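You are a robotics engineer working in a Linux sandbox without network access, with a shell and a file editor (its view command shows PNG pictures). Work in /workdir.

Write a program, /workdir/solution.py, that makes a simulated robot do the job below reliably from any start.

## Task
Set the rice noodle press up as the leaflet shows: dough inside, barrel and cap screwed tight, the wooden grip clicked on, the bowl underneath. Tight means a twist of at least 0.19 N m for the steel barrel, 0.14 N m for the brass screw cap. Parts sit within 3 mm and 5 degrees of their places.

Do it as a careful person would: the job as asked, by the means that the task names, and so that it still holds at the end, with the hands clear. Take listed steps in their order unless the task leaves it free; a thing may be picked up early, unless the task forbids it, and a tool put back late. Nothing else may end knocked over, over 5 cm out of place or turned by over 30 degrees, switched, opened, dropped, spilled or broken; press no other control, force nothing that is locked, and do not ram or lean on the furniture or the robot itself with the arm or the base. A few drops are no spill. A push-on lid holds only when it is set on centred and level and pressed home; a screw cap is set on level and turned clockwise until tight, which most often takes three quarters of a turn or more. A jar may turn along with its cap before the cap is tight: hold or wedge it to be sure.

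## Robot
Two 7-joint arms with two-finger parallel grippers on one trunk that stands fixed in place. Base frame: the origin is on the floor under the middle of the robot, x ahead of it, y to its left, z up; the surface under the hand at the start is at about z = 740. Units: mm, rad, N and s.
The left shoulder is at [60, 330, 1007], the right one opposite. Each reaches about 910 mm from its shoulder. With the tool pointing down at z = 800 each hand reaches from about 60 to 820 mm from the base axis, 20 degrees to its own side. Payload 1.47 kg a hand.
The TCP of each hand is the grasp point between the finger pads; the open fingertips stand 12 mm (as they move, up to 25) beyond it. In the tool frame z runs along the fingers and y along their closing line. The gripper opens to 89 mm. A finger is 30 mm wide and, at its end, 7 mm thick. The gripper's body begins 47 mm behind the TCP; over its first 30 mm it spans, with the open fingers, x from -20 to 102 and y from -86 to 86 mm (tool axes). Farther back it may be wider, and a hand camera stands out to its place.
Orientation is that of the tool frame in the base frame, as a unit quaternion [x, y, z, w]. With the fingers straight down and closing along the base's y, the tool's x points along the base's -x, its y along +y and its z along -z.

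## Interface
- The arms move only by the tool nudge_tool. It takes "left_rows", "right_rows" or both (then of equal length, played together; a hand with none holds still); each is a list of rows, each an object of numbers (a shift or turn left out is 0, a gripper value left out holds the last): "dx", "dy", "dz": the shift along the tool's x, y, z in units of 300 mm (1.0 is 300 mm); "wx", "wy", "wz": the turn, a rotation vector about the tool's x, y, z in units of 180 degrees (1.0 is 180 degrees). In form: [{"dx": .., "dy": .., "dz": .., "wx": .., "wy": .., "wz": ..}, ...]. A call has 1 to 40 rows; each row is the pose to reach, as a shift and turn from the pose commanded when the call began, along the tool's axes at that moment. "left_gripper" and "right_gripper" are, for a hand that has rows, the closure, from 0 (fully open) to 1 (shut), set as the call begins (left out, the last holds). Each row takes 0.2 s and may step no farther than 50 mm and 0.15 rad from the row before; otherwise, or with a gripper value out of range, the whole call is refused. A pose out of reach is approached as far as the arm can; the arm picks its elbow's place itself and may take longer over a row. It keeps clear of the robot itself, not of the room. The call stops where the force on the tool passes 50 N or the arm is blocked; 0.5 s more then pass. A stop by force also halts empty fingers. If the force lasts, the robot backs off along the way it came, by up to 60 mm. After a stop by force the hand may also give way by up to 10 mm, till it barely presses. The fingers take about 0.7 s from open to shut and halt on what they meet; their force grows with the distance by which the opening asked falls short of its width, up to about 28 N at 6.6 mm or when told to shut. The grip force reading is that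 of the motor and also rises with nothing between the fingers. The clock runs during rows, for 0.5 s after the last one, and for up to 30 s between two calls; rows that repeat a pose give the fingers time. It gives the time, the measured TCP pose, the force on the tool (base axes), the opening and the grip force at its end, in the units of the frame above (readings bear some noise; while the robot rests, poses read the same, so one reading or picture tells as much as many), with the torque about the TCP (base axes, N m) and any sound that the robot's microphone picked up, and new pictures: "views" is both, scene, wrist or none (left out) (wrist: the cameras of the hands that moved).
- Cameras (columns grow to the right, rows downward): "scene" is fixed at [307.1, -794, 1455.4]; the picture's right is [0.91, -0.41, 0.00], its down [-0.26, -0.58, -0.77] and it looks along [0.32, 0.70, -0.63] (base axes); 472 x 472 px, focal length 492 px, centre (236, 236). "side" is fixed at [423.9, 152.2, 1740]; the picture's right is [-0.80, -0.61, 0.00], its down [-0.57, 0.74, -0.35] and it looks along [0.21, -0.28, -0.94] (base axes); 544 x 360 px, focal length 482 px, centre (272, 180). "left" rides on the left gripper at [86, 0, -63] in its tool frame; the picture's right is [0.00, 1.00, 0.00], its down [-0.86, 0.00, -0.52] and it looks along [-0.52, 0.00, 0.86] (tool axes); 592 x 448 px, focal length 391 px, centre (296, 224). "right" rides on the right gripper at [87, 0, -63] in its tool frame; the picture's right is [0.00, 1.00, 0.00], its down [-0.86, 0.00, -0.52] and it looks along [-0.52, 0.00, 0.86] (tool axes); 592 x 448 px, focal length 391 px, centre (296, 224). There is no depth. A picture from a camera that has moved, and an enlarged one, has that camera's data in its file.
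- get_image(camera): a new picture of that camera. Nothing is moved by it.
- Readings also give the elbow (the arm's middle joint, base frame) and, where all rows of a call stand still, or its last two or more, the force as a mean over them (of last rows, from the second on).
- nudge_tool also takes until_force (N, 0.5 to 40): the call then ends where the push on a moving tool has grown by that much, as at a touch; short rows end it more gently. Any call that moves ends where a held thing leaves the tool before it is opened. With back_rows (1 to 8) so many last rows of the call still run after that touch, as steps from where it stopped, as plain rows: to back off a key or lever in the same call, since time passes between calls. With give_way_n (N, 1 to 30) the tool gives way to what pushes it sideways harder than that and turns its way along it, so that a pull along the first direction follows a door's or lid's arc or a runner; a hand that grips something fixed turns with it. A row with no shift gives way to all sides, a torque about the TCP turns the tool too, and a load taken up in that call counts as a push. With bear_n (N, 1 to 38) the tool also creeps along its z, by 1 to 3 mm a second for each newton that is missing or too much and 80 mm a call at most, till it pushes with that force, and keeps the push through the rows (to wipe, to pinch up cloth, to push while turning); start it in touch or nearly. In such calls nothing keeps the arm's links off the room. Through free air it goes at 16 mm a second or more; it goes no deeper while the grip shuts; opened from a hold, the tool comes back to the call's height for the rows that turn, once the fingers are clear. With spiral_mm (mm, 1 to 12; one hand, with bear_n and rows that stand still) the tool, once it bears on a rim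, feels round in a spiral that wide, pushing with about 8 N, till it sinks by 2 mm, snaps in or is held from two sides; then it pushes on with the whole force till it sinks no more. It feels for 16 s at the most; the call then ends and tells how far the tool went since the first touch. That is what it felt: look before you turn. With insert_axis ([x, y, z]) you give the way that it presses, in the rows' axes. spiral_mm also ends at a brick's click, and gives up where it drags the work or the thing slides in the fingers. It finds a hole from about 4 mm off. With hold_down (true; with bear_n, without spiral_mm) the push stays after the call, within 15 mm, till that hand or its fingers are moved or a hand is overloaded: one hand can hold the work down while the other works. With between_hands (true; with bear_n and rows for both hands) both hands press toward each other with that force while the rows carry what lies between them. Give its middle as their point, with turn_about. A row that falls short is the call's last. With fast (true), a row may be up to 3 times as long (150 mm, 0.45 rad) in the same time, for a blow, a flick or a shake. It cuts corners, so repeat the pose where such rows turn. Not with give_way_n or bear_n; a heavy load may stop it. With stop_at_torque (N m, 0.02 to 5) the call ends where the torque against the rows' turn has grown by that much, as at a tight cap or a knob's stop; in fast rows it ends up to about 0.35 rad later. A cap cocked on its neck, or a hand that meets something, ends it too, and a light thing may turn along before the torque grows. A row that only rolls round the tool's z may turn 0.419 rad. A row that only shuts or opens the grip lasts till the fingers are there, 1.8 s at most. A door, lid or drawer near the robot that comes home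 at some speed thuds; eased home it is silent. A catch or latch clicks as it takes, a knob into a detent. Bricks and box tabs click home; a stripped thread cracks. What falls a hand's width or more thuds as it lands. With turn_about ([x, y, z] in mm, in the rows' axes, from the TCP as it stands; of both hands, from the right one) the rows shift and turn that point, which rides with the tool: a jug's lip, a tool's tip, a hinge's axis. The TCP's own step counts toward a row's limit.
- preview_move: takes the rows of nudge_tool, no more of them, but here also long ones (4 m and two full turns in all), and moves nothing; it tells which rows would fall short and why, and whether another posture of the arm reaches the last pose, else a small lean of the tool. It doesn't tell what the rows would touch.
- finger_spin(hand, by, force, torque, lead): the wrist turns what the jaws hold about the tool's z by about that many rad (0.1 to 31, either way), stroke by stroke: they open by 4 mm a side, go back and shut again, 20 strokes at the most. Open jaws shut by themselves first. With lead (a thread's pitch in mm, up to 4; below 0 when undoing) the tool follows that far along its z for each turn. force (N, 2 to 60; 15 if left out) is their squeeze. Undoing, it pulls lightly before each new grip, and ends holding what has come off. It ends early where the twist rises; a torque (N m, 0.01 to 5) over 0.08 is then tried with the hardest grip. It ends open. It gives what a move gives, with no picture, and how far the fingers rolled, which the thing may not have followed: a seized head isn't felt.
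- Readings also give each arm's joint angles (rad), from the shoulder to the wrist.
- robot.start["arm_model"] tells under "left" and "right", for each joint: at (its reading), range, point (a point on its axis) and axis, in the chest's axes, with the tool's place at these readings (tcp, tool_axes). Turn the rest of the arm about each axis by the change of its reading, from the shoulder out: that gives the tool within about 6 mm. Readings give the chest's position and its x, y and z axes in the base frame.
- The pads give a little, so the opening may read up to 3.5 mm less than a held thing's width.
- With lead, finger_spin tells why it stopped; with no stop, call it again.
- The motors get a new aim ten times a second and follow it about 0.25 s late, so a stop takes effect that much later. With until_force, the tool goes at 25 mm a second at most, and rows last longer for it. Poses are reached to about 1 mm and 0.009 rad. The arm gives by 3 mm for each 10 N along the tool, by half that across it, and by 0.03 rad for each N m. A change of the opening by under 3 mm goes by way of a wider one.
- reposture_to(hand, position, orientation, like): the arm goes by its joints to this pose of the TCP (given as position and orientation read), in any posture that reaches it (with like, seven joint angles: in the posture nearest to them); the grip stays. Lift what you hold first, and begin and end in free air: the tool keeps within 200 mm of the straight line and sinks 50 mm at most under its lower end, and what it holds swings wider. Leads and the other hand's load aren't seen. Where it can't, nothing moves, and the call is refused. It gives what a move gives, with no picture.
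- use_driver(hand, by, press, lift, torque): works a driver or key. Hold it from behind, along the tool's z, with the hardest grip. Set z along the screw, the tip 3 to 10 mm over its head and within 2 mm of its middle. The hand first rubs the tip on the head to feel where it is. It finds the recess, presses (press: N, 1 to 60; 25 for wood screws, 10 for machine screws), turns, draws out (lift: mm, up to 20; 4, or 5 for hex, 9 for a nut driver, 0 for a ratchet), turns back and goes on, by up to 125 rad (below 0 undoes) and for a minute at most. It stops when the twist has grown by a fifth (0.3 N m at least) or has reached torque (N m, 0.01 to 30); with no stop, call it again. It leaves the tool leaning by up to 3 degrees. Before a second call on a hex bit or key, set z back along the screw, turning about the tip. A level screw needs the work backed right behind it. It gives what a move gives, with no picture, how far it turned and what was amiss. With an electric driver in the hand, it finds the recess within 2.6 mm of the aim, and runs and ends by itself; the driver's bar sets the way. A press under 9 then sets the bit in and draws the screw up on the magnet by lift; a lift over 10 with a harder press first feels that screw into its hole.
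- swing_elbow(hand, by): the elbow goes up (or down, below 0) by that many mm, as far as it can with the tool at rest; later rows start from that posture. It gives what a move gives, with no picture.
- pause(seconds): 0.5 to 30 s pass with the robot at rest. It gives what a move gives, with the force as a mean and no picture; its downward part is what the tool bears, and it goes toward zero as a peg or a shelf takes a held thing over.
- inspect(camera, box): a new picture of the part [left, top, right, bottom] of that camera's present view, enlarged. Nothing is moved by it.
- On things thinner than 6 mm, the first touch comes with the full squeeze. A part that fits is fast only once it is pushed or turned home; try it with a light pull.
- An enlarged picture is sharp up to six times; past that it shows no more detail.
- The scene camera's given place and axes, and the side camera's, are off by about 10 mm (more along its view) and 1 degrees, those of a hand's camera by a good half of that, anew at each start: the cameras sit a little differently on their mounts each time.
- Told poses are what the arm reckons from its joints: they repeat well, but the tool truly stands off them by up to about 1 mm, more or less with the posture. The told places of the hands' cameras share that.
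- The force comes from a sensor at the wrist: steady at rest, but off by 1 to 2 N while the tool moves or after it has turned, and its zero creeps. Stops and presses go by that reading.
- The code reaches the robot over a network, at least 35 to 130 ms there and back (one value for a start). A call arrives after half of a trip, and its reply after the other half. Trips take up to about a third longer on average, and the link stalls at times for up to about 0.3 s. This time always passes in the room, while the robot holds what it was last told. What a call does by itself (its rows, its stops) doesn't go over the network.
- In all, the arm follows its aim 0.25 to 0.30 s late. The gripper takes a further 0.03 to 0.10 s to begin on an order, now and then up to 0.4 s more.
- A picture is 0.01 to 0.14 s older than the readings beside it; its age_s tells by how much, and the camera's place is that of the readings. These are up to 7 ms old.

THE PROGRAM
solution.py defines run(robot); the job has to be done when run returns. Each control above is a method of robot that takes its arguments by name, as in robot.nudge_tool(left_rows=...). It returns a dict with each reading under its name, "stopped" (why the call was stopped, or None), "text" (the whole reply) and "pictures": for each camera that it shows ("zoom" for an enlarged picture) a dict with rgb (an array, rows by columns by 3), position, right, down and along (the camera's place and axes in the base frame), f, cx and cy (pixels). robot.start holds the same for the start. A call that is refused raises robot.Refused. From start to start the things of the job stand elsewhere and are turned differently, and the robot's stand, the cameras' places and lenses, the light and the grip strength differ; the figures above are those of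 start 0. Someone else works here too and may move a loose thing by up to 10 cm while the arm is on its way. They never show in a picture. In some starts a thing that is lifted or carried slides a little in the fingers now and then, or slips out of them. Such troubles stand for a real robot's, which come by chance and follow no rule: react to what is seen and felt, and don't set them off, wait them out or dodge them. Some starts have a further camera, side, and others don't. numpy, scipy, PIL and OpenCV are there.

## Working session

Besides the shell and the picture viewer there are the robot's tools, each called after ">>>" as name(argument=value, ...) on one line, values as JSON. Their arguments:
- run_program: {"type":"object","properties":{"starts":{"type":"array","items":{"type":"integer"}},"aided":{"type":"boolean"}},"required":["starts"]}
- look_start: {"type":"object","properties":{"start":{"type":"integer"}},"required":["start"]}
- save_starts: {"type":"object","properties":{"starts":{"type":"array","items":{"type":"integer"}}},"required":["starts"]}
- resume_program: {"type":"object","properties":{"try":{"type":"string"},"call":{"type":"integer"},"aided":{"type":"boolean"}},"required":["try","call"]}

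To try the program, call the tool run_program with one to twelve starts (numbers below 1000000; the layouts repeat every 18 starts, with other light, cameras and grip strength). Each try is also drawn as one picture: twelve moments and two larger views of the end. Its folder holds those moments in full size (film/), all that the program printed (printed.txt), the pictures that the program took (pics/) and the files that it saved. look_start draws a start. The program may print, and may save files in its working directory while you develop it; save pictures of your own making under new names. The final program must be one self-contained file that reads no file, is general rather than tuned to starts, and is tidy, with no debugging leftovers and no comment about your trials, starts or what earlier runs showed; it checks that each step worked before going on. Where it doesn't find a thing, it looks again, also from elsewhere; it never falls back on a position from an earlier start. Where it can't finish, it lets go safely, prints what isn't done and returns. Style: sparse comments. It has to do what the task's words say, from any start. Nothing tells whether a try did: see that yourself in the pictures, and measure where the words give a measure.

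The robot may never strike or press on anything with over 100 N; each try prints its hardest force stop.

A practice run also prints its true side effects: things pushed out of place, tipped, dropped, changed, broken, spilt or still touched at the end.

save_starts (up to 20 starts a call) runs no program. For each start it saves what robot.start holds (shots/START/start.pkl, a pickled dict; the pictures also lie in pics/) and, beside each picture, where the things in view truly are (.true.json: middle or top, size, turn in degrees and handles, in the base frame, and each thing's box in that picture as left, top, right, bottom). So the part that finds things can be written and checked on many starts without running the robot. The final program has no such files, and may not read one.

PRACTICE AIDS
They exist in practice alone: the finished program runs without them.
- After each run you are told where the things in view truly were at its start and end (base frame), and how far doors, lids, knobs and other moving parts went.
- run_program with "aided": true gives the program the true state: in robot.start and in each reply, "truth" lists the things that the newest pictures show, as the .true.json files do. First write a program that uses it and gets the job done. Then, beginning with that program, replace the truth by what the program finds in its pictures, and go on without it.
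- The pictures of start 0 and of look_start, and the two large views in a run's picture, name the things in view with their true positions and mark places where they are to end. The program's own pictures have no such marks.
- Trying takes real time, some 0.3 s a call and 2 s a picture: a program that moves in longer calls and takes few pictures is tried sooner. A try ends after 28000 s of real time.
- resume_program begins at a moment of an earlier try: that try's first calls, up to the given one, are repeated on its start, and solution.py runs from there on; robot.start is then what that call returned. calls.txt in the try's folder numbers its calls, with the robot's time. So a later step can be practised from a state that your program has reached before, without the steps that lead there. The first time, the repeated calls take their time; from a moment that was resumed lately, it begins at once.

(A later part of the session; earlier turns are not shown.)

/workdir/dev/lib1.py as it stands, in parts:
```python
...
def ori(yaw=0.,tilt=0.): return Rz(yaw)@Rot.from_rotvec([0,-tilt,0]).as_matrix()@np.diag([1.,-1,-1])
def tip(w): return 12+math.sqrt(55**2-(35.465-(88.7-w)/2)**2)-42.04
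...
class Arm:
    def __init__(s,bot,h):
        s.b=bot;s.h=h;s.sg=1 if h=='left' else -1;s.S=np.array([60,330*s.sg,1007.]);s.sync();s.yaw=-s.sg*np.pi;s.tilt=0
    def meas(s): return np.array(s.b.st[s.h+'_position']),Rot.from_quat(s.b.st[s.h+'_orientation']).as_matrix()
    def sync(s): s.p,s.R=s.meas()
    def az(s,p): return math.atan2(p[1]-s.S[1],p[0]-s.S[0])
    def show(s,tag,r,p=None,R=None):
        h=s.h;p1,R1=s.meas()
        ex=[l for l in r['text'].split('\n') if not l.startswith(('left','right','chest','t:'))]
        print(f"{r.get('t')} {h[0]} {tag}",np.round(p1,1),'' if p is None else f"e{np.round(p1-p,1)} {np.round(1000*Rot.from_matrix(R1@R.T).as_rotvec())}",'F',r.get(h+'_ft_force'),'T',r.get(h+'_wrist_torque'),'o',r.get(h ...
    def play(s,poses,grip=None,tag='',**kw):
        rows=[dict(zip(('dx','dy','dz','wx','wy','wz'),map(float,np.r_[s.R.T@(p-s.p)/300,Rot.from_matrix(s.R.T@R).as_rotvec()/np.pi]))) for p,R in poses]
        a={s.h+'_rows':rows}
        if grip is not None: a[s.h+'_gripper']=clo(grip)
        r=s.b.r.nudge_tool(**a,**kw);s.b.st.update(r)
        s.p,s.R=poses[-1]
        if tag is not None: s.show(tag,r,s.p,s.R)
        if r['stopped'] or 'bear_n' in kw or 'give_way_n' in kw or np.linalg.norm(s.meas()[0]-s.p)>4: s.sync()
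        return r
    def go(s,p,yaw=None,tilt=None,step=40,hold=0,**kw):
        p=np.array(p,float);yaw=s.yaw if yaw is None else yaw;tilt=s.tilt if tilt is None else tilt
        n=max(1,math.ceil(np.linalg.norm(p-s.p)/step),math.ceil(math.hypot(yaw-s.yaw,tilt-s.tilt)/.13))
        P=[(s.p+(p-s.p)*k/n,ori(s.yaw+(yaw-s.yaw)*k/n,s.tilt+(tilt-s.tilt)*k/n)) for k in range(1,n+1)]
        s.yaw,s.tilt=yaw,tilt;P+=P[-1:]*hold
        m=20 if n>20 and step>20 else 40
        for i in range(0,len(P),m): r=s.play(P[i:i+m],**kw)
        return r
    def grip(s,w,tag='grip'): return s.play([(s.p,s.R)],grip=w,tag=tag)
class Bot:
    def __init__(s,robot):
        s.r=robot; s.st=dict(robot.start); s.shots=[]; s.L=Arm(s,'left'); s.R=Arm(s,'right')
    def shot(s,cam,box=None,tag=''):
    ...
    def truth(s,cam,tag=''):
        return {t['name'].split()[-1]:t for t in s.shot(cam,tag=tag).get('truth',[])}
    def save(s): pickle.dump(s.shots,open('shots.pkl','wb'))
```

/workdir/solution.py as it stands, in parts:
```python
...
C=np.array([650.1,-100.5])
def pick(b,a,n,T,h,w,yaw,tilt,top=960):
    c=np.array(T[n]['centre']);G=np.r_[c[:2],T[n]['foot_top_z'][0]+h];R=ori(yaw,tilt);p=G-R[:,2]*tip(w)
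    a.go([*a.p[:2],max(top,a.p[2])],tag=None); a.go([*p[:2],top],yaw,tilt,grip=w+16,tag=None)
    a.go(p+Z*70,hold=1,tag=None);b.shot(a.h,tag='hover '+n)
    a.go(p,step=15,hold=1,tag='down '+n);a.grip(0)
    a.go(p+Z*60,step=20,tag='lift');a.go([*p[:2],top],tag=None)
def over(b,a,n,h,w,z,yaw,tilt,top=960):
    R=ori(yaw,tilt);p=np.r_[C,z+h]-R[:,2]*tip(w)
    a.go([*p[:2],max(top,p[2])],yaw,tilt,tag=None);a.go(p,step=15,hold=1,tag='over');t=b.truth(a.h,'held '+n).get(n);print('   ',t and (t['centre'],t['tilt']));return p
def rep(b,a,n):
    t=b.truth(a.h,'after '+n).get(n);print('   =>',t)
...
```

```bash
cd /workdir; d=$(ls -d runs/* | tail -1); cat $d/printed.txt | cut -c1-420; tail -3 $d/calls.txt
```

```text
every row is in reach
14.5 r touch 88.7 [ 450.4 -250.6  752.2] e[ 0.4 -0.6  7.2] [4. 1. 1.] F [0.1, 0.9, 0.8] T [-0.12, 0.02, 0.0] o 88.7 0.1 ["stopped in row 13 (right hand): the force on the tool changed by as much as was asked; the commanded pose now lies on the row's line, as far along as the tool got"]
18.1 r touch 42 [ 449.7 -249.1  763.8] e[-0.3  0.9 18.8] [-1. -4.  1.] F [-0.1, 0.2, 0.6] T [0.0, 0.03, 0.01] o 42.3 0.4 ["stopped in row 8 (right hand): the force on the tool changed by as much as was asked; the commanded pose now lies on the row's line, as far along as the tool got"]
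21.8 r touch 0 [ 450.5 -250.6  764.2] e[ 0.5 -0.6 19.2] [ 2.  2. -7.] F [-0.4, 0.2, 0.4] T [-0.04, -0.02, 0.01] o 0.0 23.2 ["stopped in row 8 (right hand): the force on the tool changed by as much as was asked; the commanded pose now lies on the row's line, as far along as the tool got"]
24.1 r  [ 449.6 -248.9  900.1] e[-0.4  1.1  0.1] [-2.  2.  3.] F [-0.4, -0.5, -0.2] T [0.07, -0.06, 0.0] o 88.7 0.1 
24.9 r corr [ 450.6 -249.1  900. ] e[0.2 2.  0.1] [-2.  2.  3.] F [-0.2, 0.3, -0.2] T [-0.04, -0.02, -0.01] o 88.7 0.1 
25.7 r corr [ 449.5 -250.8  899.7] e[-0.3  1.2 -0.2] [-2.  2.  3.] F [0.1, -0.1, 0.3] T [0.0, 0.02, -0.01] o 88.7 0.0 
27.4 r corr [ 450.1 -249.9  899.9] e[-0.2  1.3 -0.3] [-2.  2.  3.] F [-0.1, 0.1, -0.2] T [-0.02, -0.01, 0.0] o 88.7 0.1 
28.3 r corr [ 450.1 -249.9  899.9] e[-0.1  1.4 -0.4] [-2.  2.  3.] F [0.0, -0.2, 0.1] T [0.03, 0.0, 0.0] o 88.7 0.1 
35.3 r down grip [773.9 -91.2 779.8] e[-0.5  1.7 -1.3] [-4.  1.  5.] F [-0.3, -0.2, 0.1] T [0.05, -0.04, 0.0] o 63.9 0.1 
36.9 r grip [773.9 -91.1 780. ] e[-0.5  1.8 -1.1] [-4. -1.  7.] F [-0.1, -0.2, 0.7] T [0.03, 0.0, 0.0] o 47.9 28.3 
38.3 r lift [773.8 -91.7 840.2] e[-0.6  1.2 -0.9] [-4. -1.  7.] F [-0.2, -0.2, -0.3] T [0.02, -0.03, 0.01] o 47.9 27.4 
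47.2 r set [ 474.3 -261.4  780. ] e[-0.1  0.5  2.9] [-4. -1.  5.] F [-0.2, -0.1, 0.1] T [0.02, -0.06, -0.01] o 47.9 27.0 ["stopped in row 9 (right hand): the force on the tool changed by as much as was asked; the commanded pose now lies on the row's line, as far along as the tool got"]
48.3 r grip [ 474.3 -261.4  780. ] e[0. 0. 0.] [-1.  2.  2.] F [-0.1, -0.2, 0.2] T [0.03, -0.01, 0.0] o 63.9 0.1 
{'name': 'wooden palm grip', 'centre': [480.0, -260.0, 759.0], 'size': [48.0, 48.0, 38.0], 'yaw': 36.0, 'tilt': 0, 'foot_top_z': [740.0, 778.0]}
56.7 r down plunger [ 756.2 -222.9  818.6] e[-0.5 -0.9 -0.4] [ 0.  3. -4.] F [-0.1, 0.1, 0.5] T [-0.03, 0.0, 0.0] o 28.1 0.0 
57.8 r grip [ 756.2 -222.7  818.6] e[-0.5 -0.7 -0.4] [ 0.  3. -4.] F [-0.2, 0.4, 0.2] T [-0.01, -0.02, 0.0] o 11.6 27.8 
59.0 r lift [ 756.3 -222.6  878. ] e[-0.4 -0.6 -1. ] [-2.  2. -5.] F [-0.3, 0.0, -0.8] T [0.0, -0.04, 0.0] o 11.6 28.3 
67.0 r set [ 513.6 -331.3  818.3] e[-0.1 -0.3  3.3] [ 1.  3. -6.] F [0.3, 0.1, -0.2] T [-0.01, -0.01, 0.01] o 11.6 28.2 ["stopped in row 9 (right hand): the force on the tool changed by as much as was asked; the commanded pose now lies on the row's line, as far along as the tool got"]
68.1 r grip [ 513.6 -331.4  818.2] e[ 0.  -0.1 -0.1] [0. 0. 0.] F [-0.2, -0.2, -0.3] T [0.04, -0.02, 0.02] o 27.5 0.1 
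{'name': 'press plunger', 'centre': [521.0, -330.0, 782.0], 'size': [42.0, 42.0, 85.0], 'yaw': 112.0, 'tilt': 0, 'foot_top_z': [740.0, 825.0]}
77.6 r down disc [619.4 171.1 767.9] e[-3.1  0.1  0.1] [-1. -0.  4.] F [0.0, -0.4, 1.3] T [-0.01, -0.01, 0.01] o 58.0 0.4 
79.2 r grip [619.9 171.3 768.7] e[-2.6  0.3  0.9] [ 0. -2.  3.] F [0.2, 0.1, 1.7] T [0.0, -0.02, -0.01] o 42.0 27.7 
80.6 r lift [619.7 171.1 827.7] e[-2.8  0.1 -0.1] [-1. -0.  3.] F [-0.2, 0.4, -1.7] T [-0.05, -0.03, -0.01] o 42.0 27.8 
86.7 r over [ 643.2 -102.2  865.5] e[-1.2  0.5 -0.3] [-1.  0.  8.] F [0.2, -0.3, -1.2] T [0.04, 0.05, 0.02] o 42.0 27.4 
    ([651.0, -99.0, 845.0], 0)
89.8 r in [ 642.9 -102.5  858.1] e[-1.5  0.2  6.3] [-3. -2.  8.] F [-0.4, 0.1, -0.6] T [-0.09, -0.06, -0.02] o 42.0 27.0 ["stopped in row 12 (right hand): the force on the tool changed by as much as was asked; the commanded pose now lies on the row's line, as far along as the tool got"]
90.8 r grip [ 642.9 -102.5  858.1] e[0. 0. 0.] [0. 0. 0.] F [-0.5, 0.3, -0.8] T [-0.04, -0.1, -0.02] o 56.4 0.2 
   => {'name': 'brass noodle disc', 'centre': [650.0, -99.0, 833.0], 'size': [42.0, 42.0, 16.0], 'yaw': 98.0, 'tilt': 0, 'foot_top_z': [825.0, 841.0]}
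97.5 r down barrel [ 539.7 -120.8  824.7] e[-0.3  1.2  0.2] [ 0.  0. -3.] F [-0.2, 0.2, -1.2] T [-0.01, -0.03, 0.01] o 66.5 0.0 
99.2 r grip [ 540.  -121.2  824.9] e[0.  0.8 0.4] [ 2.  0. -5.] F [0.2, 0.1, -0.7] T [-0.05, -0.02, 0.0] o 49.1 27.8 
100.7 r lift [ 540.  -121.2  884.5] e[ 0.   0.8 -0. ] [ 0.  0. -3.] F [-0.1, -0.1, -3.1] T [0.01, 0.0, 0.0] o 49.1 27.8 
104.2 r over [ 650.1 -100.4  930.3] e[ 0.   0.1 -0.2] [ 0.  0. -5.] F [0.2, 0.5, -2.7] T [-0.07, 0.03, 0.0] o 49.1 28.3 
    ([650.0, -100.0, 893.0], 0)
108.5 r in [650.4 -99.8 916.9] e[ 0.3  0.7 10.4] [ 0. -2. -5.] F [0.4, -0.2, -1.5] T [0.1, -0.04, 0.0] o 49.1 27.9 ["stopped in row 18 (right hand): the force on the tool changed by as much as was asked; the commanded pose now lies on the row's line, as far along as the tool got"]
   => {'name': 'steel barrel', 'centre': [650.0, -100.0, 879.0], 'size': [60.0, 60.0, 95.0], 'yaw': 165.0, 'tilt': 0, 'foot_top_z': [832.0, 927.0]}
128.7 r spin [ 650.6 -100.   914.5]  F [0.1, 0.0, -1.7] T [-0.02, 0.01, -0.01] o 74.0 0.0 ['fingers rolled: 6.004', 'strokes: 3']
   => {'name': 'steel barrel', 'centre': [650.0, -100.0, 876.0], 'size': [60.0, 60.0, 95.0], 'yaw': -178.0, 'tilt': 0, 'foot_top_z': [829.0, 924.0]}
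t: 128.7
left_position: [350.0, 479.7, 1079.8]
left_orientation: [0.731, -0.682, 0.0, 0.0]
left_ft_force: [3.1, 1.0, -0.1]
left_mean force: [3.01, 1.35, 0.16]
left_wrist_torque: [-0.07, 0.47, -0.12]
left_opening: 88.7
left_gripper_force: 0.0
left_joint angles: [0.257, -0.623, -0.52, 2.185, -0.295, 1.515, -1.663]
left_elbow: [-63.0, 389.0, 1271.9]
right_position: [650.6, -100.0, 914.5]
right_orientation: [-0.32, 0.947, 0.0, 0.003]
right_ft_force: [0.1, 0.0, -1.7]
right_mean force: [0.03, 0.18, -1.57]
right_wrist_torque: [-0.02, 0.01, -0.01]
right_opening: 74.0
right_gripper_force: 0.0
right_joint angles: [0.833, 0.71, -0.684, 1.337, 0.45, 1.244, 2.62]
right_elbow: [234.0, -187.8, 1203.0]
chest position: [-0.1, -0.0, 1006.9]
chest axes: [[1.0, 0.0, 0.0], [0.0, 1.0, 0.0], [0.0, 0.0, 1.0]]
fingers rolled: 6.004
strokes: 3
157.5 r spin [ 649.7 -100.5  912.9]  F [0.6, 0.2, -1.1] T [-0.03, 0.09, -0.01] o 73.6 0.0 ['fingers rolled: 6.004', 'strokes: 3']
   => {'name': 'steel barrel', 'centre': [650.0, -100.0, 873.0], 'size': [60.0, 60.0, 95.0], 'yaw': -161.0, 'tilt': 0, 'foot_top_z': [826.0, 921.0]}
179.8 r spin [ 649.3 -100.5  913.3]  F [0.2, -0.3, 0.0] T [0.05, 0.02, -0.01] o 73.6 0.0 ['fingers rolled: 0.349', 'strokes: 2', 'stopped: the twist at the wrist rose to the torque asked for']
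   => {'name': 'steel barrel', 'centre': [650.0, -100.0, 873.0], 'size': [60.0, 60.0, 95.0], 'yaw': 169.0, 'tilt': 0, 'foot_top_z': [826.0, 921.0]}
75 157.7 s get_image
76 179.8 s finger_spin
77 179.9 s get_image
```

```bash
cd /workdir; python3 - <<'EOF'
s=open('dev/lib1.py').read()
s=s.replace("s.sync();s.yaw=-s.sg*np.pi;s.tilt=0","s.sync()")
s=s.replace("    def sync(s): s.p,s.R=s.meas()\n","""    def sync(s):
        s.p,s.R=s.meas();y=s.R[:,1];yaw=math.atan2(y[0],-y[1]);ref=s.az(s.p)+s.sg*s.b.st[s.h+'_joint angles'][6]
        s.yaw=ref+(yaw-ref+np.pi)%(2*np.pi)-np.pi;s.tilt=math.asin(s.R[2,0])
""")
s=s.replace("""        s.p,s.R=poses[-1]
        if tag is not None: s.show(tag,r,s.p,s.R)
        if r['stopped'] or 'bear_n' in kw or 'give_way_n' in kw or np.linalg.norm(s.meas()[0]-s.p)>4: s.sync()
""","""        p0=s.p;s.p,s.R=poses[-1];m=s.meas()[0];d=s.p-p0;L=np.linalg.norm(d)
        if tag is not None: s.show(tag,r,s.p,s.R)
        if 'bear_n' in kw or 'give_way_n' in kw: s.p=m
        elif r['stopped'] and L>0: s.p=p0+d*((m-p0)@d)/L**2
        else: s.p=s.p+(m-s.p)*min(1,L/150)
""")
s=s.replace("ex=[l for l in","ex=[l[:130] for l in")
s=s.replace("s.st=dict(robot.start);","s.st=dict(robot.start); s.st.update(robot.pause(seconds=.5));")
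open('dev/lib1.py','w').write(s)
e=open('/tmp/e.py').read()
open('dev/h1.py','w').write(e[:e.index('def run')])
EOF
cat > /tmp/e.py <<'EOF'
def run(robot):
    b=Bot(robot);T={}
    for c in('scene','side'): T.update(b.truth(c))
    try:
        a=b.R;L=b.L;az=a.az(C);a.go(a.p+Z*60,a.yaw,0)
        pick(b,a,'dough',T,33,36,az,0,1000)
        p=over(b,a,'dough',33,36,928,az,0,1000);a.go(p-Z*38,step=2,until_force=3,tag='in');a.grip(50);a.go(a.p+Z*60,tag=None);rep(b,a,'dough')
        pick(b,a,'plunger',T,55,12,az,0.15,1020)
        p=over(b,a,'plunger',55,12,928,az,0.15,1020);a.go(p-Z*50,step=2,until_force=4,tag='in');a.grip(30);a.go(a.p+Z*60,tag=None);rep(b,a,'plunger')
        pick(b,a,'cap',T,4,58,az,0.15,1020)
        p=over(b,a,'cap',4,58,978,az,0.15,1020);a.go(p-Z*50,step=2,until_force=4,tag='in');rep(b,a,'cap');a.go(p-Z*80,step=1,until_force=4,tag='in');rep(b,a,'cap');rep(b,a,'plunger')
        a.grip(76);z=b.truth('right')['cap']['foot_top_z'][0]
        a.go(np.r_[C,z+4+21.2],az,0,hold=1)
        for k in range(3):
            r=robot.finger_spin(hand='right',by=18.0,force=20,torque=0.22,lead=3.0);b.st.update(r);a.show('spin',r);a.sync();rep(b,a,'cap')
            if 'stopped' in r['text']: break
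        a.go([*C,1020],a.yaw,0);rep(b,a,'plunger');rep(b,a,'barrel')
        pick(b,a,'grip',T,17,48,az,0.26,1040)
        p=over(b,a,'grip',17,48,978,az,0.26,1040);a.go(p-Z*40,step=1,until_force=4,tag='in');rep(b,a,'grip')
        for k in range(8):
            a.go(a.p-Z*1.5,hold=2,tag='press')
            if a.b.st['right_ft_force'][2]>32: break
        rep(b,a,'grip');rep(b,a,'plunger');a.grip(66);a.go(a.p+Z*40);rep(b,a,'grip')
    finally: b.save()
EOF
cat dev/lib1.py dev/h1.py /tmp/e.py > solution.py
```

```text
(no output)
```

>>> resume_program(try="runs/006_start0", call=77, aided=true)

```text
start 0: the program ran to its end; ended at 348 s after 84 calls; force stops 0; side effects: none; picture: runs/007_start0/film.png
truly, at the start (base frame, mm): brass noodle disc middle [627.0, 175.0, 748.0], turned 116.0 degrees; roll of rice dough middle [578.0, 65.0, 762.0], turned -31.0 degrees; press plunger middle [763.0, -221.0, 782.0], turned 112.0 degrees; blue-rimmed rice bowl middle [719.0, -451.0, 763.0], turned 0.0 degrees; steel barrel middle [540.0, -122.0, 787.0], turned 165.0 degrees; brass screw cap middle [577.0, -393.0, 750.0], turned -145.0 degrees; wooden palm grip middle [780.0, -91.0, 759.0], turned 36.0 degrees; blue dough plate middle [684.0, 141.0, 742.0], turned -64.0 degrees
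truly, at the end (base frame, mm): brass noodle disc middle [650.0, -99.0, 833.0], turned 98.0 degrees; roll of rice dough middle [650.0, -101.0, 863.0], turned -38.0 degrees; press plunger middle [650.0, -101.0, 928.0], turned 112.0 degrees; blue-rimmed rice bowl middle [719.0, -451.0, 763.0], turned 0.0 degrees; steel barrel middle [650.0, -100.0, 873.0], turned 165.0 degrees; brass screw cap middle [650.0, -100.0, 919.0], turned -142.0 degrees; wooden palm grip middle [650.0, -101.0, 978.0], turned 36.0 degrees; blue dough plate middle [684.0, 140.0, 742.0], turned -66.0 degrees; leaflet middle [964.0, -45.0, 873.0], turned -89.0 degrees
 -0.01] o 64.4 0.1 
321.6 r grip [ 475.2 -262.8  779.2] e[ 0.6 -0.5  0.3] [-4.  2. -4.] F [0.0, 0.3, 0.3] T [-0.04, 0.03, -0.01] o 47.6 27.4 
323.0 r lift [ 474.3 -262.6  838.9] e[-0.2 -0.5 -0.2] [-4.  2. -4.] F [0.6, 0.1, -0.2] T [-0.02, 0.09, 0.01] o 47.6 27.0 
329.7 r over [ 644.5 -102.7 1016.7] e[-0.1 -0.1 -0.4] [-4.  2. -4.] F [0.6, 0.4, -0.5] T [-0.04, 0.08, -0.01] o 47.6 27.6 
    ([650.0, -101.0, 996.0], 1)
334.8 r in [ 644.3 -102.7  998.6] e[-0.3 -0.1 21.5] [ 0.  1. -4.] F [-0.1, 0.7, -0.4] T [0.1, -0.03, 0.0] o 47.6 27.7 ['heard: snap', "stopped in row 22 (right hand): the force on the tool changed by as much as was asked; the commanded pose now lies on the row's li"]
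   => {'name': 'wooden palm grip', 'centre': [649.0, -100.0, 979.0], 'size': [48.0, 48.0, 38.0], 'yaw': 36.0, 'tilt': 0, 'foot_top_z': [959.0, 998.0]}
336.1 r press [ 644.4 -102.6  998.5] e[-0.2  0.   1.4] [ 0.  1. -4.] F [-0.4, 0.2, 1.8] T [0.07, -0.02, 0.01] o 47.6 27.5 
337.3 r press [ 644.5 -102.5  998.5] e[-0.1  0.1  2.9] [-1.  1. -4.] F [-0.4, 0.5, 3.4] T [0.0, 0.03, -0.01] o 47.6 27.9 
338.6 r press [ 645.  -102.3  998.6] e[0.4 0.3 4.5] [-1. -1. -4.] F [-0.6, -0.1, 5.6] T [0.05, -0.02, 0.0] o 47.6 27.8 
339.8 r press [ 645.1 -102.6  998.5] e[0.5 0.  5.8] [ 2. -5. -4.] F [-0.6, 0.3, 6.5] T [0.09, -0.03, 0.0] o 47.6 28.2 
341.1 r press [ 645.5 -102.3  998.5] e[0.9 0.3 7.3] [-0. -7. -4.] F [-0.2, -0.1, 7.6] T [0.1, -0.06, 0.01] o 47.6 27.5 
342.3 r press [ 645.3 -102.3  998.4] e[0.7 0.3 8.6] [ 2. -9. -4.] F [-0.4, -0.2, 9.6] T [0.08, -0.08, 0.01] o 47.6 28.2 
343.6 r press [ 645.7 -102.3  998.3] e[1.1 0.3 9.9] [  3. -11.  -4.] F [-0.6, -0.2, 10.8] T [0.07, -0.06, 0.01] o 47.6 27.9 
344.8 r press [ 646.  -102.1  998.2] e[ 1.4  0.5 11.2] [  3. -13.  -6.] F [-0.9, -0.2, 12.9] T [0.05, -0.1, 0.01] o 47.6 28.0 
   => {'name': 'wooden palm grip', 'centre': [651.0, -100.0, 978.0], 'size': [48.0, 48.0, 38.0], 'yaw': 36.0, 'tilt': 1, 'foot_top_z': [959.0, 998.0]}
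   => {'name': 'press plunger', 'centre': [651.0, -100.0, 928.0], 'size': [42.0, 42.0, 85.0], 'yaw': 112.0, 'tilt': 1, 'foot_top_z': [885.0, 971.0]}
346.9 r grip [ 645.6 -102.4  998.4] e[ 0.9  0.2 11.3] [  3. -13.  -6.] F [0.1, 0.1, 0.3] T [-0.02, 0.02, 0.01] o 66.0 0.1 
347.9 r  [ 644.7 -102.1 1028.6] e[0.  0.5 1.5] [-1. -1. -4.] F [0.1, 0.0, 0.3] T [0.0, 0.03, 0.01] o 66.0 0.1 
   => {'name': 'wooden palm grip', 'centre': [650.0, -101.0, 978.0], 'size': [48.0, 48.0, 38.0], 'yaw': 36.0, 'tilt': 0, 'foot_top_z': [959.0, 997.0]}
```

```bash
cd /workdir; d=$(ls -d runs/* | tail -1); echo $d; cat $d/printed.txt | cut -c1-330; tail -3 $d/calls.txt
```

```text
runs/007_start0
182.2 r  [ 648.7 -100.7  973. ] e[-0.5 -0.4 -0.1] [-2. -2.  0.] F [-0.4, -0.4, 0.0] T [0.05, -0.06, 0.0] o 73.6 0.1 
188.6 r down dough [578.1  65.4 796.7] e[ 0.1  0.4 -0.5] [ 1. -4. -1.] F [-0.2, -0.2, 0.1] T [0.03, -0.03, -0.01] o 51.7 0.0 
189.7 r grip [578.1  65.3 796.9] e[ 0.1  0.1 -0.1] [ 1. -6. -1.] F [-0.2, -0.7, -0.1] T [0.07, -0.02, -0.02] o 35.5 27.8 
191.1 r lift [577.7  65.1 856.6] e[-0.3  0.1 -0.6] [ 1. -4. -1.] F [-0.3, -0.4, -1.0] T [0.05, -0.04, 0.0] o 35.5 28.3 
195.4 r over [ 650.6 -101.4  985.2] e[ 0.5 -0.9  0. ] [ 2. -2. -1.] F [-0.4, -0.1, -0.7] T [0.01, -0.06, 0.0] o 35.5 27.5 
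    ([650.0, -101.0, 951.0], 0)
200.2 r in [ 651.  -101.2  946.6] e[ 0.9 -0.7 -0.6] [ 2.  0. -1.] F [0.6, 0.0, -0.4] T [0.01, 0.07, -0.01] o 35.5 28.3 
201.2 r grip [ 651.  -101.2  946.7] e[ 0.7 -0.5 -0.3] [ 2.  0. -1.] F [0.0, 0.3, 0.0] T [-0.04, -0.01, 0.0] o 50.3 0.0 
   => {'name': 'roll of rice dough', 'centre': [650.0, -101.0, 863.0], 'size': [36.0, 36.0, 45.0], 'yaw': -38.0, 'tilt': 0, 'foot_top_z': [841.0, 886.0]}
209.0 r down plunger [ 518.  -331.3  819.5] e[ 0.5  0.  -0.1] [ 1. -1. -4.] F [0.3, -0.1, 0.9] T [0.02, 0.06, 0.0] o 28.4 0.0 
210.3 r grip [ 518.  -331.3  819.5] e[ 0.2  0.  -0.1] [ 1. -1. -4.] F [0.0, -0.2, 0.9] T [0.01, -0.01, 0.0] o 12.1 27.5 
212.5 r lift [ 518.3 -331.1  879.9] e[0.8 0.2 0.3] [ 1. -1. -4.] F [0.0, -0.1, -0.3] T [0.02, 0.02, 0.01] o 12.1 27.7 
218.8 r over [ 647.4 -100.8 1007.4] e[ 0.8  1.  -0.2] [ 1. -1. -4.] F [-0.1, 0.1, -0.5] T [-0.03, 0.0, 0.0] o 12.1 27.6 
    ([650.0, -99.0, 971.0], 0)
224.5 r in [ 647.9 -100.7  965.5] e[1.3 1.1 7.9] [ 1. -3. -4.] F [0.7, 0.1, 0.1] T [0.03, 0.02, 0.01] o 12.1 27.6 ["stopped in row 25 (right hand): the force on the tool changed by as much as was asked; the commanded pose now lies on the row's li"]
225.5 r grip [ 647.9 -100.7  965.4] e[ 1.3  1.1 -0.1] [ 1. -3. -4.] F [0.4, 0.1, -0.3] T [0.01, 0.06, 0.01] o 29.9 0.2 
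   => {'name': 'press plunger', 'centre': [651.0, -99.0, 928.0], 'size': [42.0, 42.0, 85.0], 'yaw': 112.0, 'tilt': 0, 'foot_top_z': [886.0, 971.0]}
233.5 r down cap [ 574.5 -394.   765. ] e[0.4 0.1 0.1] [ 0.  1. -2.] F [0.0, 0.1, 0.5] T [-0.01, 0.01, 0.0] o 74.8 0.0 
235.1 r grip [ 574.2 -394.1  765. ] e[-0.1 -0.   0. ] [-2.  1. -2.] F [-0.1, -0.1, 0.6] T [0.01, -0.02, 0.01] o 57.1 28.4 
236.3 r lift [ 573.2 -394.4  824.4] e[-0.9 -0.3 -0.5] [-0.  3. -2.] F [0.4, 0.1, -1.4] T [0.0, 0.06, 0.0] o 57.1 28.2 
241.6 r over [ 647.2 -102.  1003.5] e[ 0.  -0.4  0.6] [4. 0. 1.] F [0.0, 0.1, -1.4] T [-0.01, 0.01, 0.01] o 57.1 27.8 
    ([650.0, -101.0, 989.0], 0)
247.6 r in [ 647.2 -102.3  953. ] e[ 0.  -0.7  0.1] [4. 0. 1.] F [-0.2, 0.0, -1.2] T [0.03, -0.03, -0.01] o 57.1 27.5 
   => {'name': 'brass screw cap', 'centre': [650.0, -101.0, 938.0], 'size': [58.0, 58.0, 20.0], 'yaw': -145.0, 'tilt': 0, 'foot_top_z': [928.0, 948.0]}
251.3 r in [ 647.4 -101.1  940.3] e[ 0.2  0.5 17.4] [4. 0. 1.] F [-0.2, 1.0, 0.4] T [-0.06, 0.02, 0.01] o 57.1 27.7 ["stopped in row 15 (right hand): the force on the tool changed by as much as was asked; the commanded pose now lies on the row's li"]
   => {'name': 'brass screw cap', 'centre': [650.0, -100.0, 925.0], 'size': [58.0, 58.0, 20.0], 'yaw': -145.0, 'tilt': 0, 'foot_top_z': [915.0, 935.0]}
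   => {'name': 'press plunger', 'centre': [651.0, -99.0, 928.0], 'size': [42.0, 42.0, 85.0], 'yaw': 112.0, 'tilt': 0, 'foot_top_z': [886.0, 971.0]}
252.5 r grip [ 647.2 -101.9  940.2] e[ 0.  -0.1 -0.1] [4. 0. 1.] F [0.5, 0.0, 0.1] T [-0.01, 0.08, 0.0] o 75.7 0.0 
253.8 r  [ 650.1 -100.7  940.2] e[ 0.  -0.2  0. ] [ 3. -4.  1.] F [0.2, 0.2, 0.1] T [-0.04, 0.02, 0.0] o 75.7 0.1 
311.6 r spin [ 650.2 -100.   934.8]  F [0.1, 0.1, 0.0] T [-0.02, 0.02, 0.0] o 71.2 0.1 ['fingers rolled: 12.427', 'strokes: 7', 'stopped: the twist at the wrist rose to the torque asked for']
   => {'name': 'brass screw cap', 'centre': [650.0, -100.0, 919.0], 'size': [58.0, 58.0, 20.0], 'yaw': -142.0, 'tilt': 0, 'foot_top_z': [909.0, 929.0]}
312.9 r  [ 649.4 -100.6 1019.2] e[-0.7 -0.1 -0.8] [-2. -2.  0.] F [0.3, 0.3, -0.5] T [-0.04, 0.06, -0.01] o 71.2 0.1 
   => {'name': 'press plunger', 'centre': [651.0, -99.0, 928.0], 'size': [42.0, 42.0, 85.0], 'yaw': 112.0, 'tilt': 0, 'foot_top_z': [886.0, 971.0]}
   => {'name': 'steel barrel', 'centre': [650.0, -100.0, 873.0], 'size': [60.0, 60.0, 95.0], 'yaw': 165.0, 'tilt': 0, 'foot_top_z': [825.0, 920.0]}
319.8 r down grip [ 474.7 -262.4  778.8] e[ 0.2 -0.3 -0.3] [-4.  2. -4.] F [0.2, 0.5, 0.2] T [-0.06, 0.03, -0.01] o 64.4 0.1 
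321.6 r grip [ 475.2 -262.8  779.2] e[ 0.6 -0.5  0.3] [-4.  2. -4.] F [0.0, 0.3, 0.3] T [-0.04, 0.03, -0.01] o 47.6 27.4 
323.0 r lift [ 474.3 -262.6  838.9] e[-0.2 -0.5 -0.2] [-4.  2. -4.] F [0.6, 0.1, -0.2] T [-0.02, 0.09, 0.01] o 47.6 27.0 
329.7 r over [ 644.5 -102.7 1016.7] e[-0.1 -0.1 -0.4] [-4.  2. -4.] F [0.6, 0.4, -0.5] T [-0.04, 0.08, -0.01] o 47.6 27.6 
    ([650.0, -101.0, 996.0], 1)
334.8 r in [ 644.3 -102.7  998.6] e[-0.3 -0.1 21.5] [ 0.  1. -4.] F [-0.1, 0.7, -0.4] T [0.1, -0.03, 0.0] o 47.6 27.7 ['heard: snap', "stopped in row 22 (right hand): the force on the tool changed by as much as was asked; the commanded pose now lies on the row's li"]
   => {'name': 'wooden palm grip', 'centre': [649.0, -100.0, 979.0], 'size': [48.0, 48.0, 38.0], 'yaw': 36.0, 'tilt': 0, 'foot_top_z': [959.0, 998.0]}
336.1 r press [ 644.4 -102.6  998.5] e[-0.2  0.   1.4] [ 0.  1. -4.] F [-0.4, 0.2, 1.8] T [0.07, -0.02, 0.01] o 47.6 27.5 
337.3 r press [ 644.5 -102.5  998.5] e[-0.1  0.1  2.9] [-1.  1. -4.] F [-0.4, 0.5, 3.4] T [0.0, 0.03, -0.01] o 47.6 27.9 
338.6 r press [ 645.  -102.3  998.6] e[0.4 0.3 4.5] [-1. -1. -4.] F [-0.6, -0.1, 5.6] T [0.05, -0.02, 0.0] o 47.6 27.8 
339.8 r press [ 645.1 -102.6  998.5] e[0.5 0.  5.8] [ 2. -5. -4.] F [-0.6, 0.3, 6.5] T [0.09, -0.03, 0.0] o 47.6 28.2 
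341.1 r press [ 645.5 -102.3  998.5] e[0.9 0.3 7.3] [-0. -7. -4.] F [-0.2, -0.1, 7.6] T [0.1, -0.06, 0.01] o 47.6 27.5 
342.3 r press [ 645.3 -102.3  998.4] e[0.7 0.3 8.6] [ 2. -9. -4.] F [-0.4, -0.2, 9.6] T [0.08, -0.08, 0.01] o 47.6 28.2 
343.6 r press [ 645.7 -102.3  998.3] e[1.1 0.3 9.9] [  3. -11.  -4.] F [-0.6, -0.2, 10.8] T [0.07, -0.06, 0.01] o 47.6 27.9 
344.8 r press [ 646.  -102.1  998.2] e[ 1.4  0.5 11.2] [  3. -13.  -6.] F [-0.9, -0.2, 12.9] T [0.05, -0.1, 0.01] o 47.6 28.0 
   => {'name': 'wooden palm grip', 'centre': [651.0, -100.0, 978.0], 'size': [48.0, 48.0, 38.0], 'yaw': 36.0, 'tilt': 1, 'foot_top_z': [959.0, 998.0]}
   => {'name': 'press plunger', 'centre': [651.0, -100.0, 928.0], 'size': [42.0, 42.0, 85.0], 'yaw': 112.0, 'tilt': 1, 'foot_top_z': [885.0, 971.0]}
346.9 r grip [ 645.6 -102.4  998.4] e[ 0.9  0.2 11.3] [  3. -13.  -6.] F [0.1, 0.1, 0.3] T [-0.02, 0.02, 0.01] o 66.0 0.1 
347.9 r  [ 644.7 -102.1 1028.6] e[0.  0.5 1.5] [-1. -1. -4.] F [0.1, 0.0, 0.3] T [0.0, 0.03, 0.01] o 66.0 0.1 
   => {'name': 'wooden palm grip', 'centre': [650.0, -101.0, 978.0], 'size': [48.0, 48.0, 38.0], 'yaw': 36.0, 'tilt': 0, 'foot_top_z': [959.0, 997.0]}
159 346.9 s nudge_tool
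160 347.9 s nudge_tool
161 348.0 s get_image
```

```bash
cd /workdir; cat > /tmp/e.py <<'EOF'
def run(robot):
    b=Bot(robot);T={}
    for c in('scene','side'): T.update(b.truth(c))
    try:
        a=b.R;az=a.az(C)
        a.go([*C,934.5],az+1,0,hold=1,tag=None);a.grip(0)
        for k in range(14):
            r=a.go(a.p,a.yaw-.02,0,hold=3,tag=None);t=b.truth('right')
            print(k,round(math.atan2(a.meas()[1][0,1],-a.meas()[1][1,1]),3),r['right_wrist_torque'],t['cap']['yaw'],t['barrel']['yaw'],r.get('heard'))
            if abs(r['right_wrist_torque'][2])>.55: break
        a.grip(76);a.go([*C,1030],a.yaw,.1,tag=None)
        c=np.array(T['bowl']['centre']);ab=a.az(c);u=np.array([np.cos(ab),np.sin(ab),0])
        a.go([520,-300,1030],ab-np.pi/2,0,tag=None)
        def to(p,R,**kw):
            w=Rot.from_matrix(a.R.T@R).as_rotvec();n=max(1,math.ceil(np.linalg.norm(p-a.p)/kw.pop('step',30)),math.ceil(np.linalg.norm(w)/.12))
            return a.play([(a.p+(p-a.p)*k/n,a.R@Rot.from_rotvec(w*k/n).as_matrix()) for k in range(1,n+1)],**kw)
        R=Rot.from_rotvec(np.cross(Z,u)*-.14).as_matrix()@ori(ab-np.pi/2,0)
        G=np.r_[c[:2],769]-u*48;p=G-R[:,2]*24.5
        to(p+Z*80,R,grip=30,tag=None);to(p,R,step=15,tag='down');a.grip(0);rep(b,a,'bowl');to(p+Z*25,R,tag='lift');rep(b,a,'bowl')
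        q=p+np.r_[C-[125,0]-c[:2],0]
        to(np.array([q[0]-30,p[1],p[2]+25]),R,tag=None);to(q+Z*25,R,tag='carry');rep(b,a,'bowl');to(q-Z*5,R,step=2,until_force=3,tag='set');a.grip(30);rep(b,a,'bowl');to(a.p+Z*70,R,tag=None)
        a.sync();a.go([400,C[1],880],0,.8,grip=56,tag=None)
        R=ori(0,.8);K=R[:,2]*tip(56)+R[:,0]*15
        a.go(np.array([440,C[1],772])-K,tag='behind');rep(b,a,'bowl')
        for x in (500,530,560,590,600,606):
            a.go(np.array([x,C[1],772])-K,step=5,hold=1,tag='push');print(b.truth('right').get('bowl'))
        a.go(a.p+[-50,0,20]);print(b.truth('right').get('bowl'))
    finally: b.save()
EOF
cat dev/lib1.py dev/h1.py /tmp/e.py > solution.py
```

```text
(no output)
```

>>> resume_program(try="runs/007_start0", call=161, aided=true)

```text
start 0: the program crashed; ended at 403 s after 51 calls; force stops 0; side effects: none; picture: runs/008_start0/film.png
truly, at the start (base frame, mm): brass noodle disc middle [627.0, 175.0, 748.0], turned 116.0 degrees; roll of rice dough middle [578.0, 65.0, 762.0], turned -31.0 degrees; press plunger middle [763.0, -221.0, 782.0], turned 112.0 degrees; blue-rimmed rice bowl middle [719.0, -451.0, 763.0], turned 0.0 degrees; steel barrel middle [540.0, -122.0, 787.0], turned 165.0 degrees; brass screw cap middle [577.0, -393.0, 750.0], turned -145.0 degrees; wooden palm grip middle [780.0, -91.0, 759.0], turned 36.0 degrees; blue dough plate middle [684.0, 141.0, 742.0], turned -64.0 degrees
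truly, at the end (base frame, mm): press plunger middle [651.0, -100.0, 928.0], turned 107.0 degrees; blue-rimmed rice bowl middle [521.0, -100.0, 763.0], turned 0.0 degrees; steel barrel middle [650.0, -100.0, 873.0], turned 165.0 degrees; brass screw cap middle [650.0, -100.0, 919.0], turned -149.0 degrees; wooden palm grip middle [651.0, -100.0, 978.0], turned 31.0 degrees; blue dough plate middle [684.0, 140.0, 742.0], turned -66.0 degrees
5.0 None
377.2 r grip [652.1 -97.8 952.8] e[0.6 2.7 8.5] [  7. -12.  10.] F [-0.1, -0.4, -0.6] T [0.05, -0.03, 0.0] o 76.3 0.1 
389.5 r down [ 668.3 -441.7  792.9] e[-0.1  0.  -0.4] [-4.  1.  4.] F [0.3, -0.3, -0.9] T [0.04, 0.02, 0.0] o 29.9 0.1 
390.8 r grip [ 669.4 -442.1  796.8] e[ 1.  -0.4  3.7] [ -5. -10.   2.] F [0.4, -0.4, 1.4] T [-0.06, -0.27, -0.02] o 6.0 27.2 
   => {'name': 'blue-rimmed rice bowl', 'centre': [718.0, -451.0, 764.0], 'size': [106.0, 103.0, 47.0], 'yaw': 0.0, 'tilt': 2, 'foot_top_z': [739.0, 790.0]}
392.5 r lift [ 668.7 -442.8  818.5] e[ 0.3 -1.1  0.2] [-3.  2.  4.] F [0.2, -0.3, -2.1] T [0.05, 0.04, 0.0] o 5.6 26.9 
   => {'name': 'blue-rimmed rice bowl', 'centre': [717.0, -451.0, 784.0], 'size': [106.0, 103.0, 47.0], 'yaw': 0.0, 'tilt': 5, 'foot_top_z': [756.0, 812.0]}
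397.9 r carry [474.8 -90.8 817.9] e[ 0.3  0.4 -0.4] [-0. -1.  1.] F [0.1, -0.4, -1.8] T [0.06, 0.03, 0.01] o 5.6 27.5 
   => {'name': 'blue-rimmed rice bowl', 'centre': [522.0, -100.0, 783.0], 'size': [106.0, 103.0, 47.0], 'yaw': 0.0, 'tilt': 5, 'foot_top_z': [754.0, 812.0]}
400.9 r set [474.7 -91.4 800.1] e[ 0.2 -0.2 11.8] [ 1. -2.  1.] F [-0.5, -0.1, -1.4] T [0.02, 0.0, 0.0] o 5.6 27.0 ["stopped in row 12 (right hand): the force on the tool changed by as much as was asked; the commanded pose now lies on the row's li"]
402.0 r grip [474.9 -91.3 800.2] e[ 0.3 -0.3  0.1] [ 1. -2.  1.] F [-0.1, -0.2, -0.2] T [0.02, 0.0, 0.0] o 29.9 0.2 
   => {'name': 'blue-rimmed rice bowl', 'centre': [521.0, -100.0, 763.0], 'size': [106.0, 103.0, 47.0], 'yaw': 0.0, 'tilt': 0, 'foot_top_z': [740.0, 787.0]}
Traceback (most recent call last):
  File "solution.py", line 85, in run
    a.sync();a.go([400,C[1],880],0,.8,grip=56,tag=None)
             ~~~~^^^^^^^^^^^^^^^^^^^^^^^^^^^^^^^^^^^^^^
  File "solution.py", line 38, in go
    for i in range(0,len(P),m): r=s.play(P[i:i+m],**kw)
                                  ~~~~~~^^^^^^^^^^^^^^^
  File "solution.py", line 25, in play
    r=s.b.r.nudge_tool(**a,**kw);s.b.st.update(r)
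Refused: row 1 steps farther than a row can; nothing moved
```

```bash
cd /workdir; d=$(ls -d runs/* | tail -1); echo $d; head -26 $d/printed.txt | cut -c1-250; tail -1 $d/calls.txt
```

```text
runs/008_start0
353.6 r grip [647.  -98.  952.9] e[-4.5  2.5  8.6] [ 6. 15. 16.] F [-13.9, -3.6, 25.7] T [-0.09, 0.96, 0.03] o 42.8 24.8 
0 1.367 [-0.11, 0.94, 0.17] -142.0 165.0 None
1 1.348 [-0.11, 0.93, 0.2] -143.0 165.0 None
2 1.327 [-0.06, 0.92, 0.21] -143.0 165.0 None
3 1.307 [-0.04, 0.92, 0.19] -144.0 165.0 None
4 1.287 [-0.09, 0.94, 0.2] -145.0 165.0 None
5 1.267 [-0.06, 0.9, 0.2] -145.0 165.0 None
6 1.247 [-0.04, 0.96, 0.21] -146.0 165.0 None
7 1.227 [-0.06, 0.89, 0.18] -146.0 165.0 None
8 1.208 [-0.08, 0.92, 0.22] -147.0 165.0 None
9 1.187 [-0.1, 0.84, 0.22] -148.0 165.0 None
10 1.165 [0.0, 0.92, 0.25] -149.0 165.0 None
11 1.15 [-0.01, 0.78, 0.27] -149.0 165.0 None
12 1.127 [-0.06, 0.75, 0.21] -149.0 165.0 None
13 1.098 [0.02, 0.18, 0.0] -149.0 165.0 None
377.2 r grip [652.1 -97.8 952.8] e[0.6 2.7 8.5] [  7. -12.  10.] F [-0.1, -0.4, -0.6] T [0.05, -0.03, 0.0] o 76.3 0.1 
389.5 r down [ 668.3 -441.7  792.9] e[-0.1  0.  -0.4] [-4.  1.  4.] F [0.3, -0.3, -0.9] T [0.04, 0.02, 0.0] o 29.9 0.1 
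390.8 r grip [ 669.4 -442.1  796.8] e[ 1.  -0.4  3.7] [ -5. -10.   2.] F [0.4, -0.4, 1.4] T [-0.06, -0.27, -0.02] o 6.0 27.2 
   => {'name': 'blue-rimmed rice bowl', 'centre': [718.0, -451.0, 764.0], 'size': [106.0, 103.0, 47.0], 'yaw': 0.0, 'tilt': 2, 'foot_top_z': [739.0, 790.0]}
392.5 r lift [ 668.7 -442.8  818.5] e[ 0.3 -1.1  0.2] [-3.  2.  4.] F [0.2, -0.3, -2.1] T [0.05, 0.04, 0.0] o 5.6 26.9 
   => {'name': 'blue-rimmed rice bowl', 'centre': [717.0, -451.0, 784.0], 'size': [106.0, 103.0, 47.0], 'yaw': 0.0, 'tilt': 5, 'foot_top_z': [756.0, 812.0]}
397.9 r carry [474.8 -90.8 817.9] e[ 0.3  0.4 -0.4] [-0. -1.  1.] F [0.1, -0.4, -1.8] T [0.06, 0.03, 0.01] o 5.6 27.5 
   => {'name': 'blue-rimmed rice bowl', 'centre': [522.0, -100.0, 783.0], 'size': [106.0, 103.0, 47.0], 'yaw': 0.0, 'tilt': 5, 'foot_top_z': [754.0, 812.0]}
400.9 r set [474.7 -91.4 800.1] e[ 0.2 -0.2 11.8] [ 1. -2.  1.] F [-0.5, -0.1, -1.4] T [0.02, 0.0, 0.0] o 5.6 27.0 ["stopped in row 12 (right hand): the force on the tool changed by as much as was asked; the commanded pose now lies on the row's li"]
402.0 r grip [474.9 -91.3 800.2] e[ 0.3 -0.3  0.1] [ 1. -2.  1.] F [-0.1, -0.2, -0.2] T [0.02, 0.0, 0.0] o 29.9 0.2 
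   => {'name': 'blue-rimmed rice bowl', 'centre': [521.0, -100.0, 763.0], 'size': [106.0, 103.0, 47.0], 'yaw': 0.0, 'tilt': 0, 'foot_top_z': [740.0, 787.0]}
211 403.3 s nudge_tool
```

```bash
cd /workdir; grep -n spin runs/007_start0/calls.txt; cat > /tmp/e.py <<'EOF'
def run(robot):
    b=Bot(robot);a=b.R
    try:
        if b.st['t']>400:
            R=ori(a.yaw,0);w=Rot.from_matrix(a.R.T@R).as_rotvec();a.play([(a.p,a.R@Rot.from_rotvec(w*k/3).as_matrix()) for k in(1,2,3)],tag=None);a.sync()
            a.go([400,C[1],880],0,.8,grip=56,tag=None)
            R=ori(0,.8);K=R[:,2]*tip(56)+R[:,0]*15
            a.go(np.array([440,C[1]+6,772])-K,tag='behind')
            for x in (500,530,560,590,600,606):
                a.go(np.array([x,C[1]+6*(x<540),772])-K,step=5,hold=1,tag='push');t=b.truth('right').get('bowl');print(t and (t['centre'],t['yaw'],t['tilt']))
            a.go(a.p+[-50,0,20]);print(b.truth('right').get('bowl'))
        else:
            n='barrel' if b.st['t']<200 else 'cap'
            a.go(a.p,a.az(C)+1,0,hold=1,tag=None);a.grip(0)
            for k in range(22):
                r=a.go(a.p,a.yaw-.025,0,hold=3,tag=None);t=b.truth('right')
                print(k,round(math.atan2(a.meas()[1][0,1],-a.meas()[1][1,1]),3),r['right_wrist_torque'][2],t[n]['yaw'],t['barrel']['yaw'],r.get('heard'),end=' | ')
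                if abs(r['right_wrist_torque'][2])>.6: break
    finally: b.save()
EOF
cat dev/lib1.py dev/h1.py /tmp/e.py > solution.py
```

```text
72:72 128.7 s finger_spin
74:74 157.5 s finger_spin
76:76 179.8 s finger_spin
131:131 311.6 s finger_spin
```

>>> resume_program(try="runs/008_start0", call=211, aided=true)

```text
start 0: the program ran to its end; ended at 424 s after 18 calls; force stops 0; side effects: none; picture: runs/009_start0/film.png
truly, at the start (base frame, mm): brass noodle disc middle [627.0, 175.0, 748.0], turned 116.0 degrees; roll of rice dough middle [578.0, 65.0, 762.0], turned -31.0 degrees; press plunger middle [763.0, -221.0, 782.0], turned 112.0 degrees; blue-rimmed rice bowl middle [719.0, -451.0, 763.0], turned 0.0 degrees; steel barrel middle [540.0, -122.0, 787.0], turned 165.0 degrees; brass screw cap middle [577.0, -393.0, 750.0], turned -145.0 degrees; wooden palm grip middle [780.0, -91.0, 759.0], turned 36.0 degrees; blue dough plate middle [684.0, 141.0, 742.0], turned -64.0 degrees
truly, at the end (base frame, mm): press plunger middle [651.0, -100.0, 928.0], turned 107.0 degrees; blue-rimmed rice bowl middle [645.0, -100.0, 763.0], turned 2.0 degrees; steel barrel middle [650.0, -100.0, 873.0], turned 165.0 degrees; brass screw cap middle [650.0, -100.0, 919.0], turned -149.0 degrees; wooden palm grip middle [651.0, -100.0, 978.0], turned 31.0 degrees; blue dough plate middle [684.0, 140.0, 742.0], turned -66.0 degrees; leaflet middle [964.0, -45.0, 873.0], turned -89.0 degrees
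410.5 r behind [414.2 -94.2 776.6] e[0.1 0.3 0.4] [-4. -1. -2.] F [-0.2, -0.2, 1.9] T [0.03, 0.2, 0.03] o 55.9 0.1 
413.8 r push [474.3 -94.6 776. ] e[ 0.2 -0.1 -0.2] [-6. -1. -2.] F [-0.5, 0.1, 1.3] T [0.01, 0.15, 0.01] o 55.9 0.1 
([539.0, -94.0, 763.0], 4.0, 0)
415.9 r push [504.2 -95.  776.1] e[ 0.1 -0.5 -0.1] [-4. -1.  0.] F [-1.1, 0.1, 1.4] T [0.02, 0.09, 0.03] o 55.9 0.5 
([569.0, -95.0, 763.0], 3.0, 0)
418.3 r push [ 534.4 -100.5  776.5] e[0.3 0.  0.3] [-4. -1.  0.] F [-0.6, -0.2, 1.8] T [0.04, 0.16, 0.05] o 55.9 0.2 
([600.0, -100.0, 763.0], 3.0, 0)
420.4 r push [ 564.2 -101.   776.8] e[ 0.1 -0.5  0.6] [-5. -1. -4.] F [-0.9, -0.5, 1.7] T [0.04, 0.11, 0.02] o 55.9 0.0 
([630.0, -101.0, 763.0], 2.0, 0)
421.7 r push [ 574.  -100.5  776.4] e[-0.1  0.   0.2] [-4.  1. -2.] F [-0.8, -0.1, 1.6] T [0.02, 0.16, 0.0] o 55.9 0.1 
([639.0, -100.0, 763.0], 3.0, 0)
423.1 r push [ 580.  -100.3  777.2] e[-0.1  0.2  1. ] [-6. -1. -2.] F [-0.8, -0.7, 2.2] T [0.04, 0.18, 0.02] o 55.9 0.5 
([645.0, -100.0, 763.0], 2.0, 0)
424.2 r  [ 530.4 -100.8  796.7] e[ 0.3 -0.3  0.4] [-4. -1.  0.] F [-0.5, 0.2, 1.4] T [-0.01, 0.13, -0.02] o 55.9 0.1 
{'name': 'blue-rimmed rice bowl', 'centre': [645.0, -100.0, 763.0], 'size': [106.0, 103.0, 47.0], 'yaw': 2.0, 'tilt': 0, 'foot_top_z': [740.0, 787.0]}
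```

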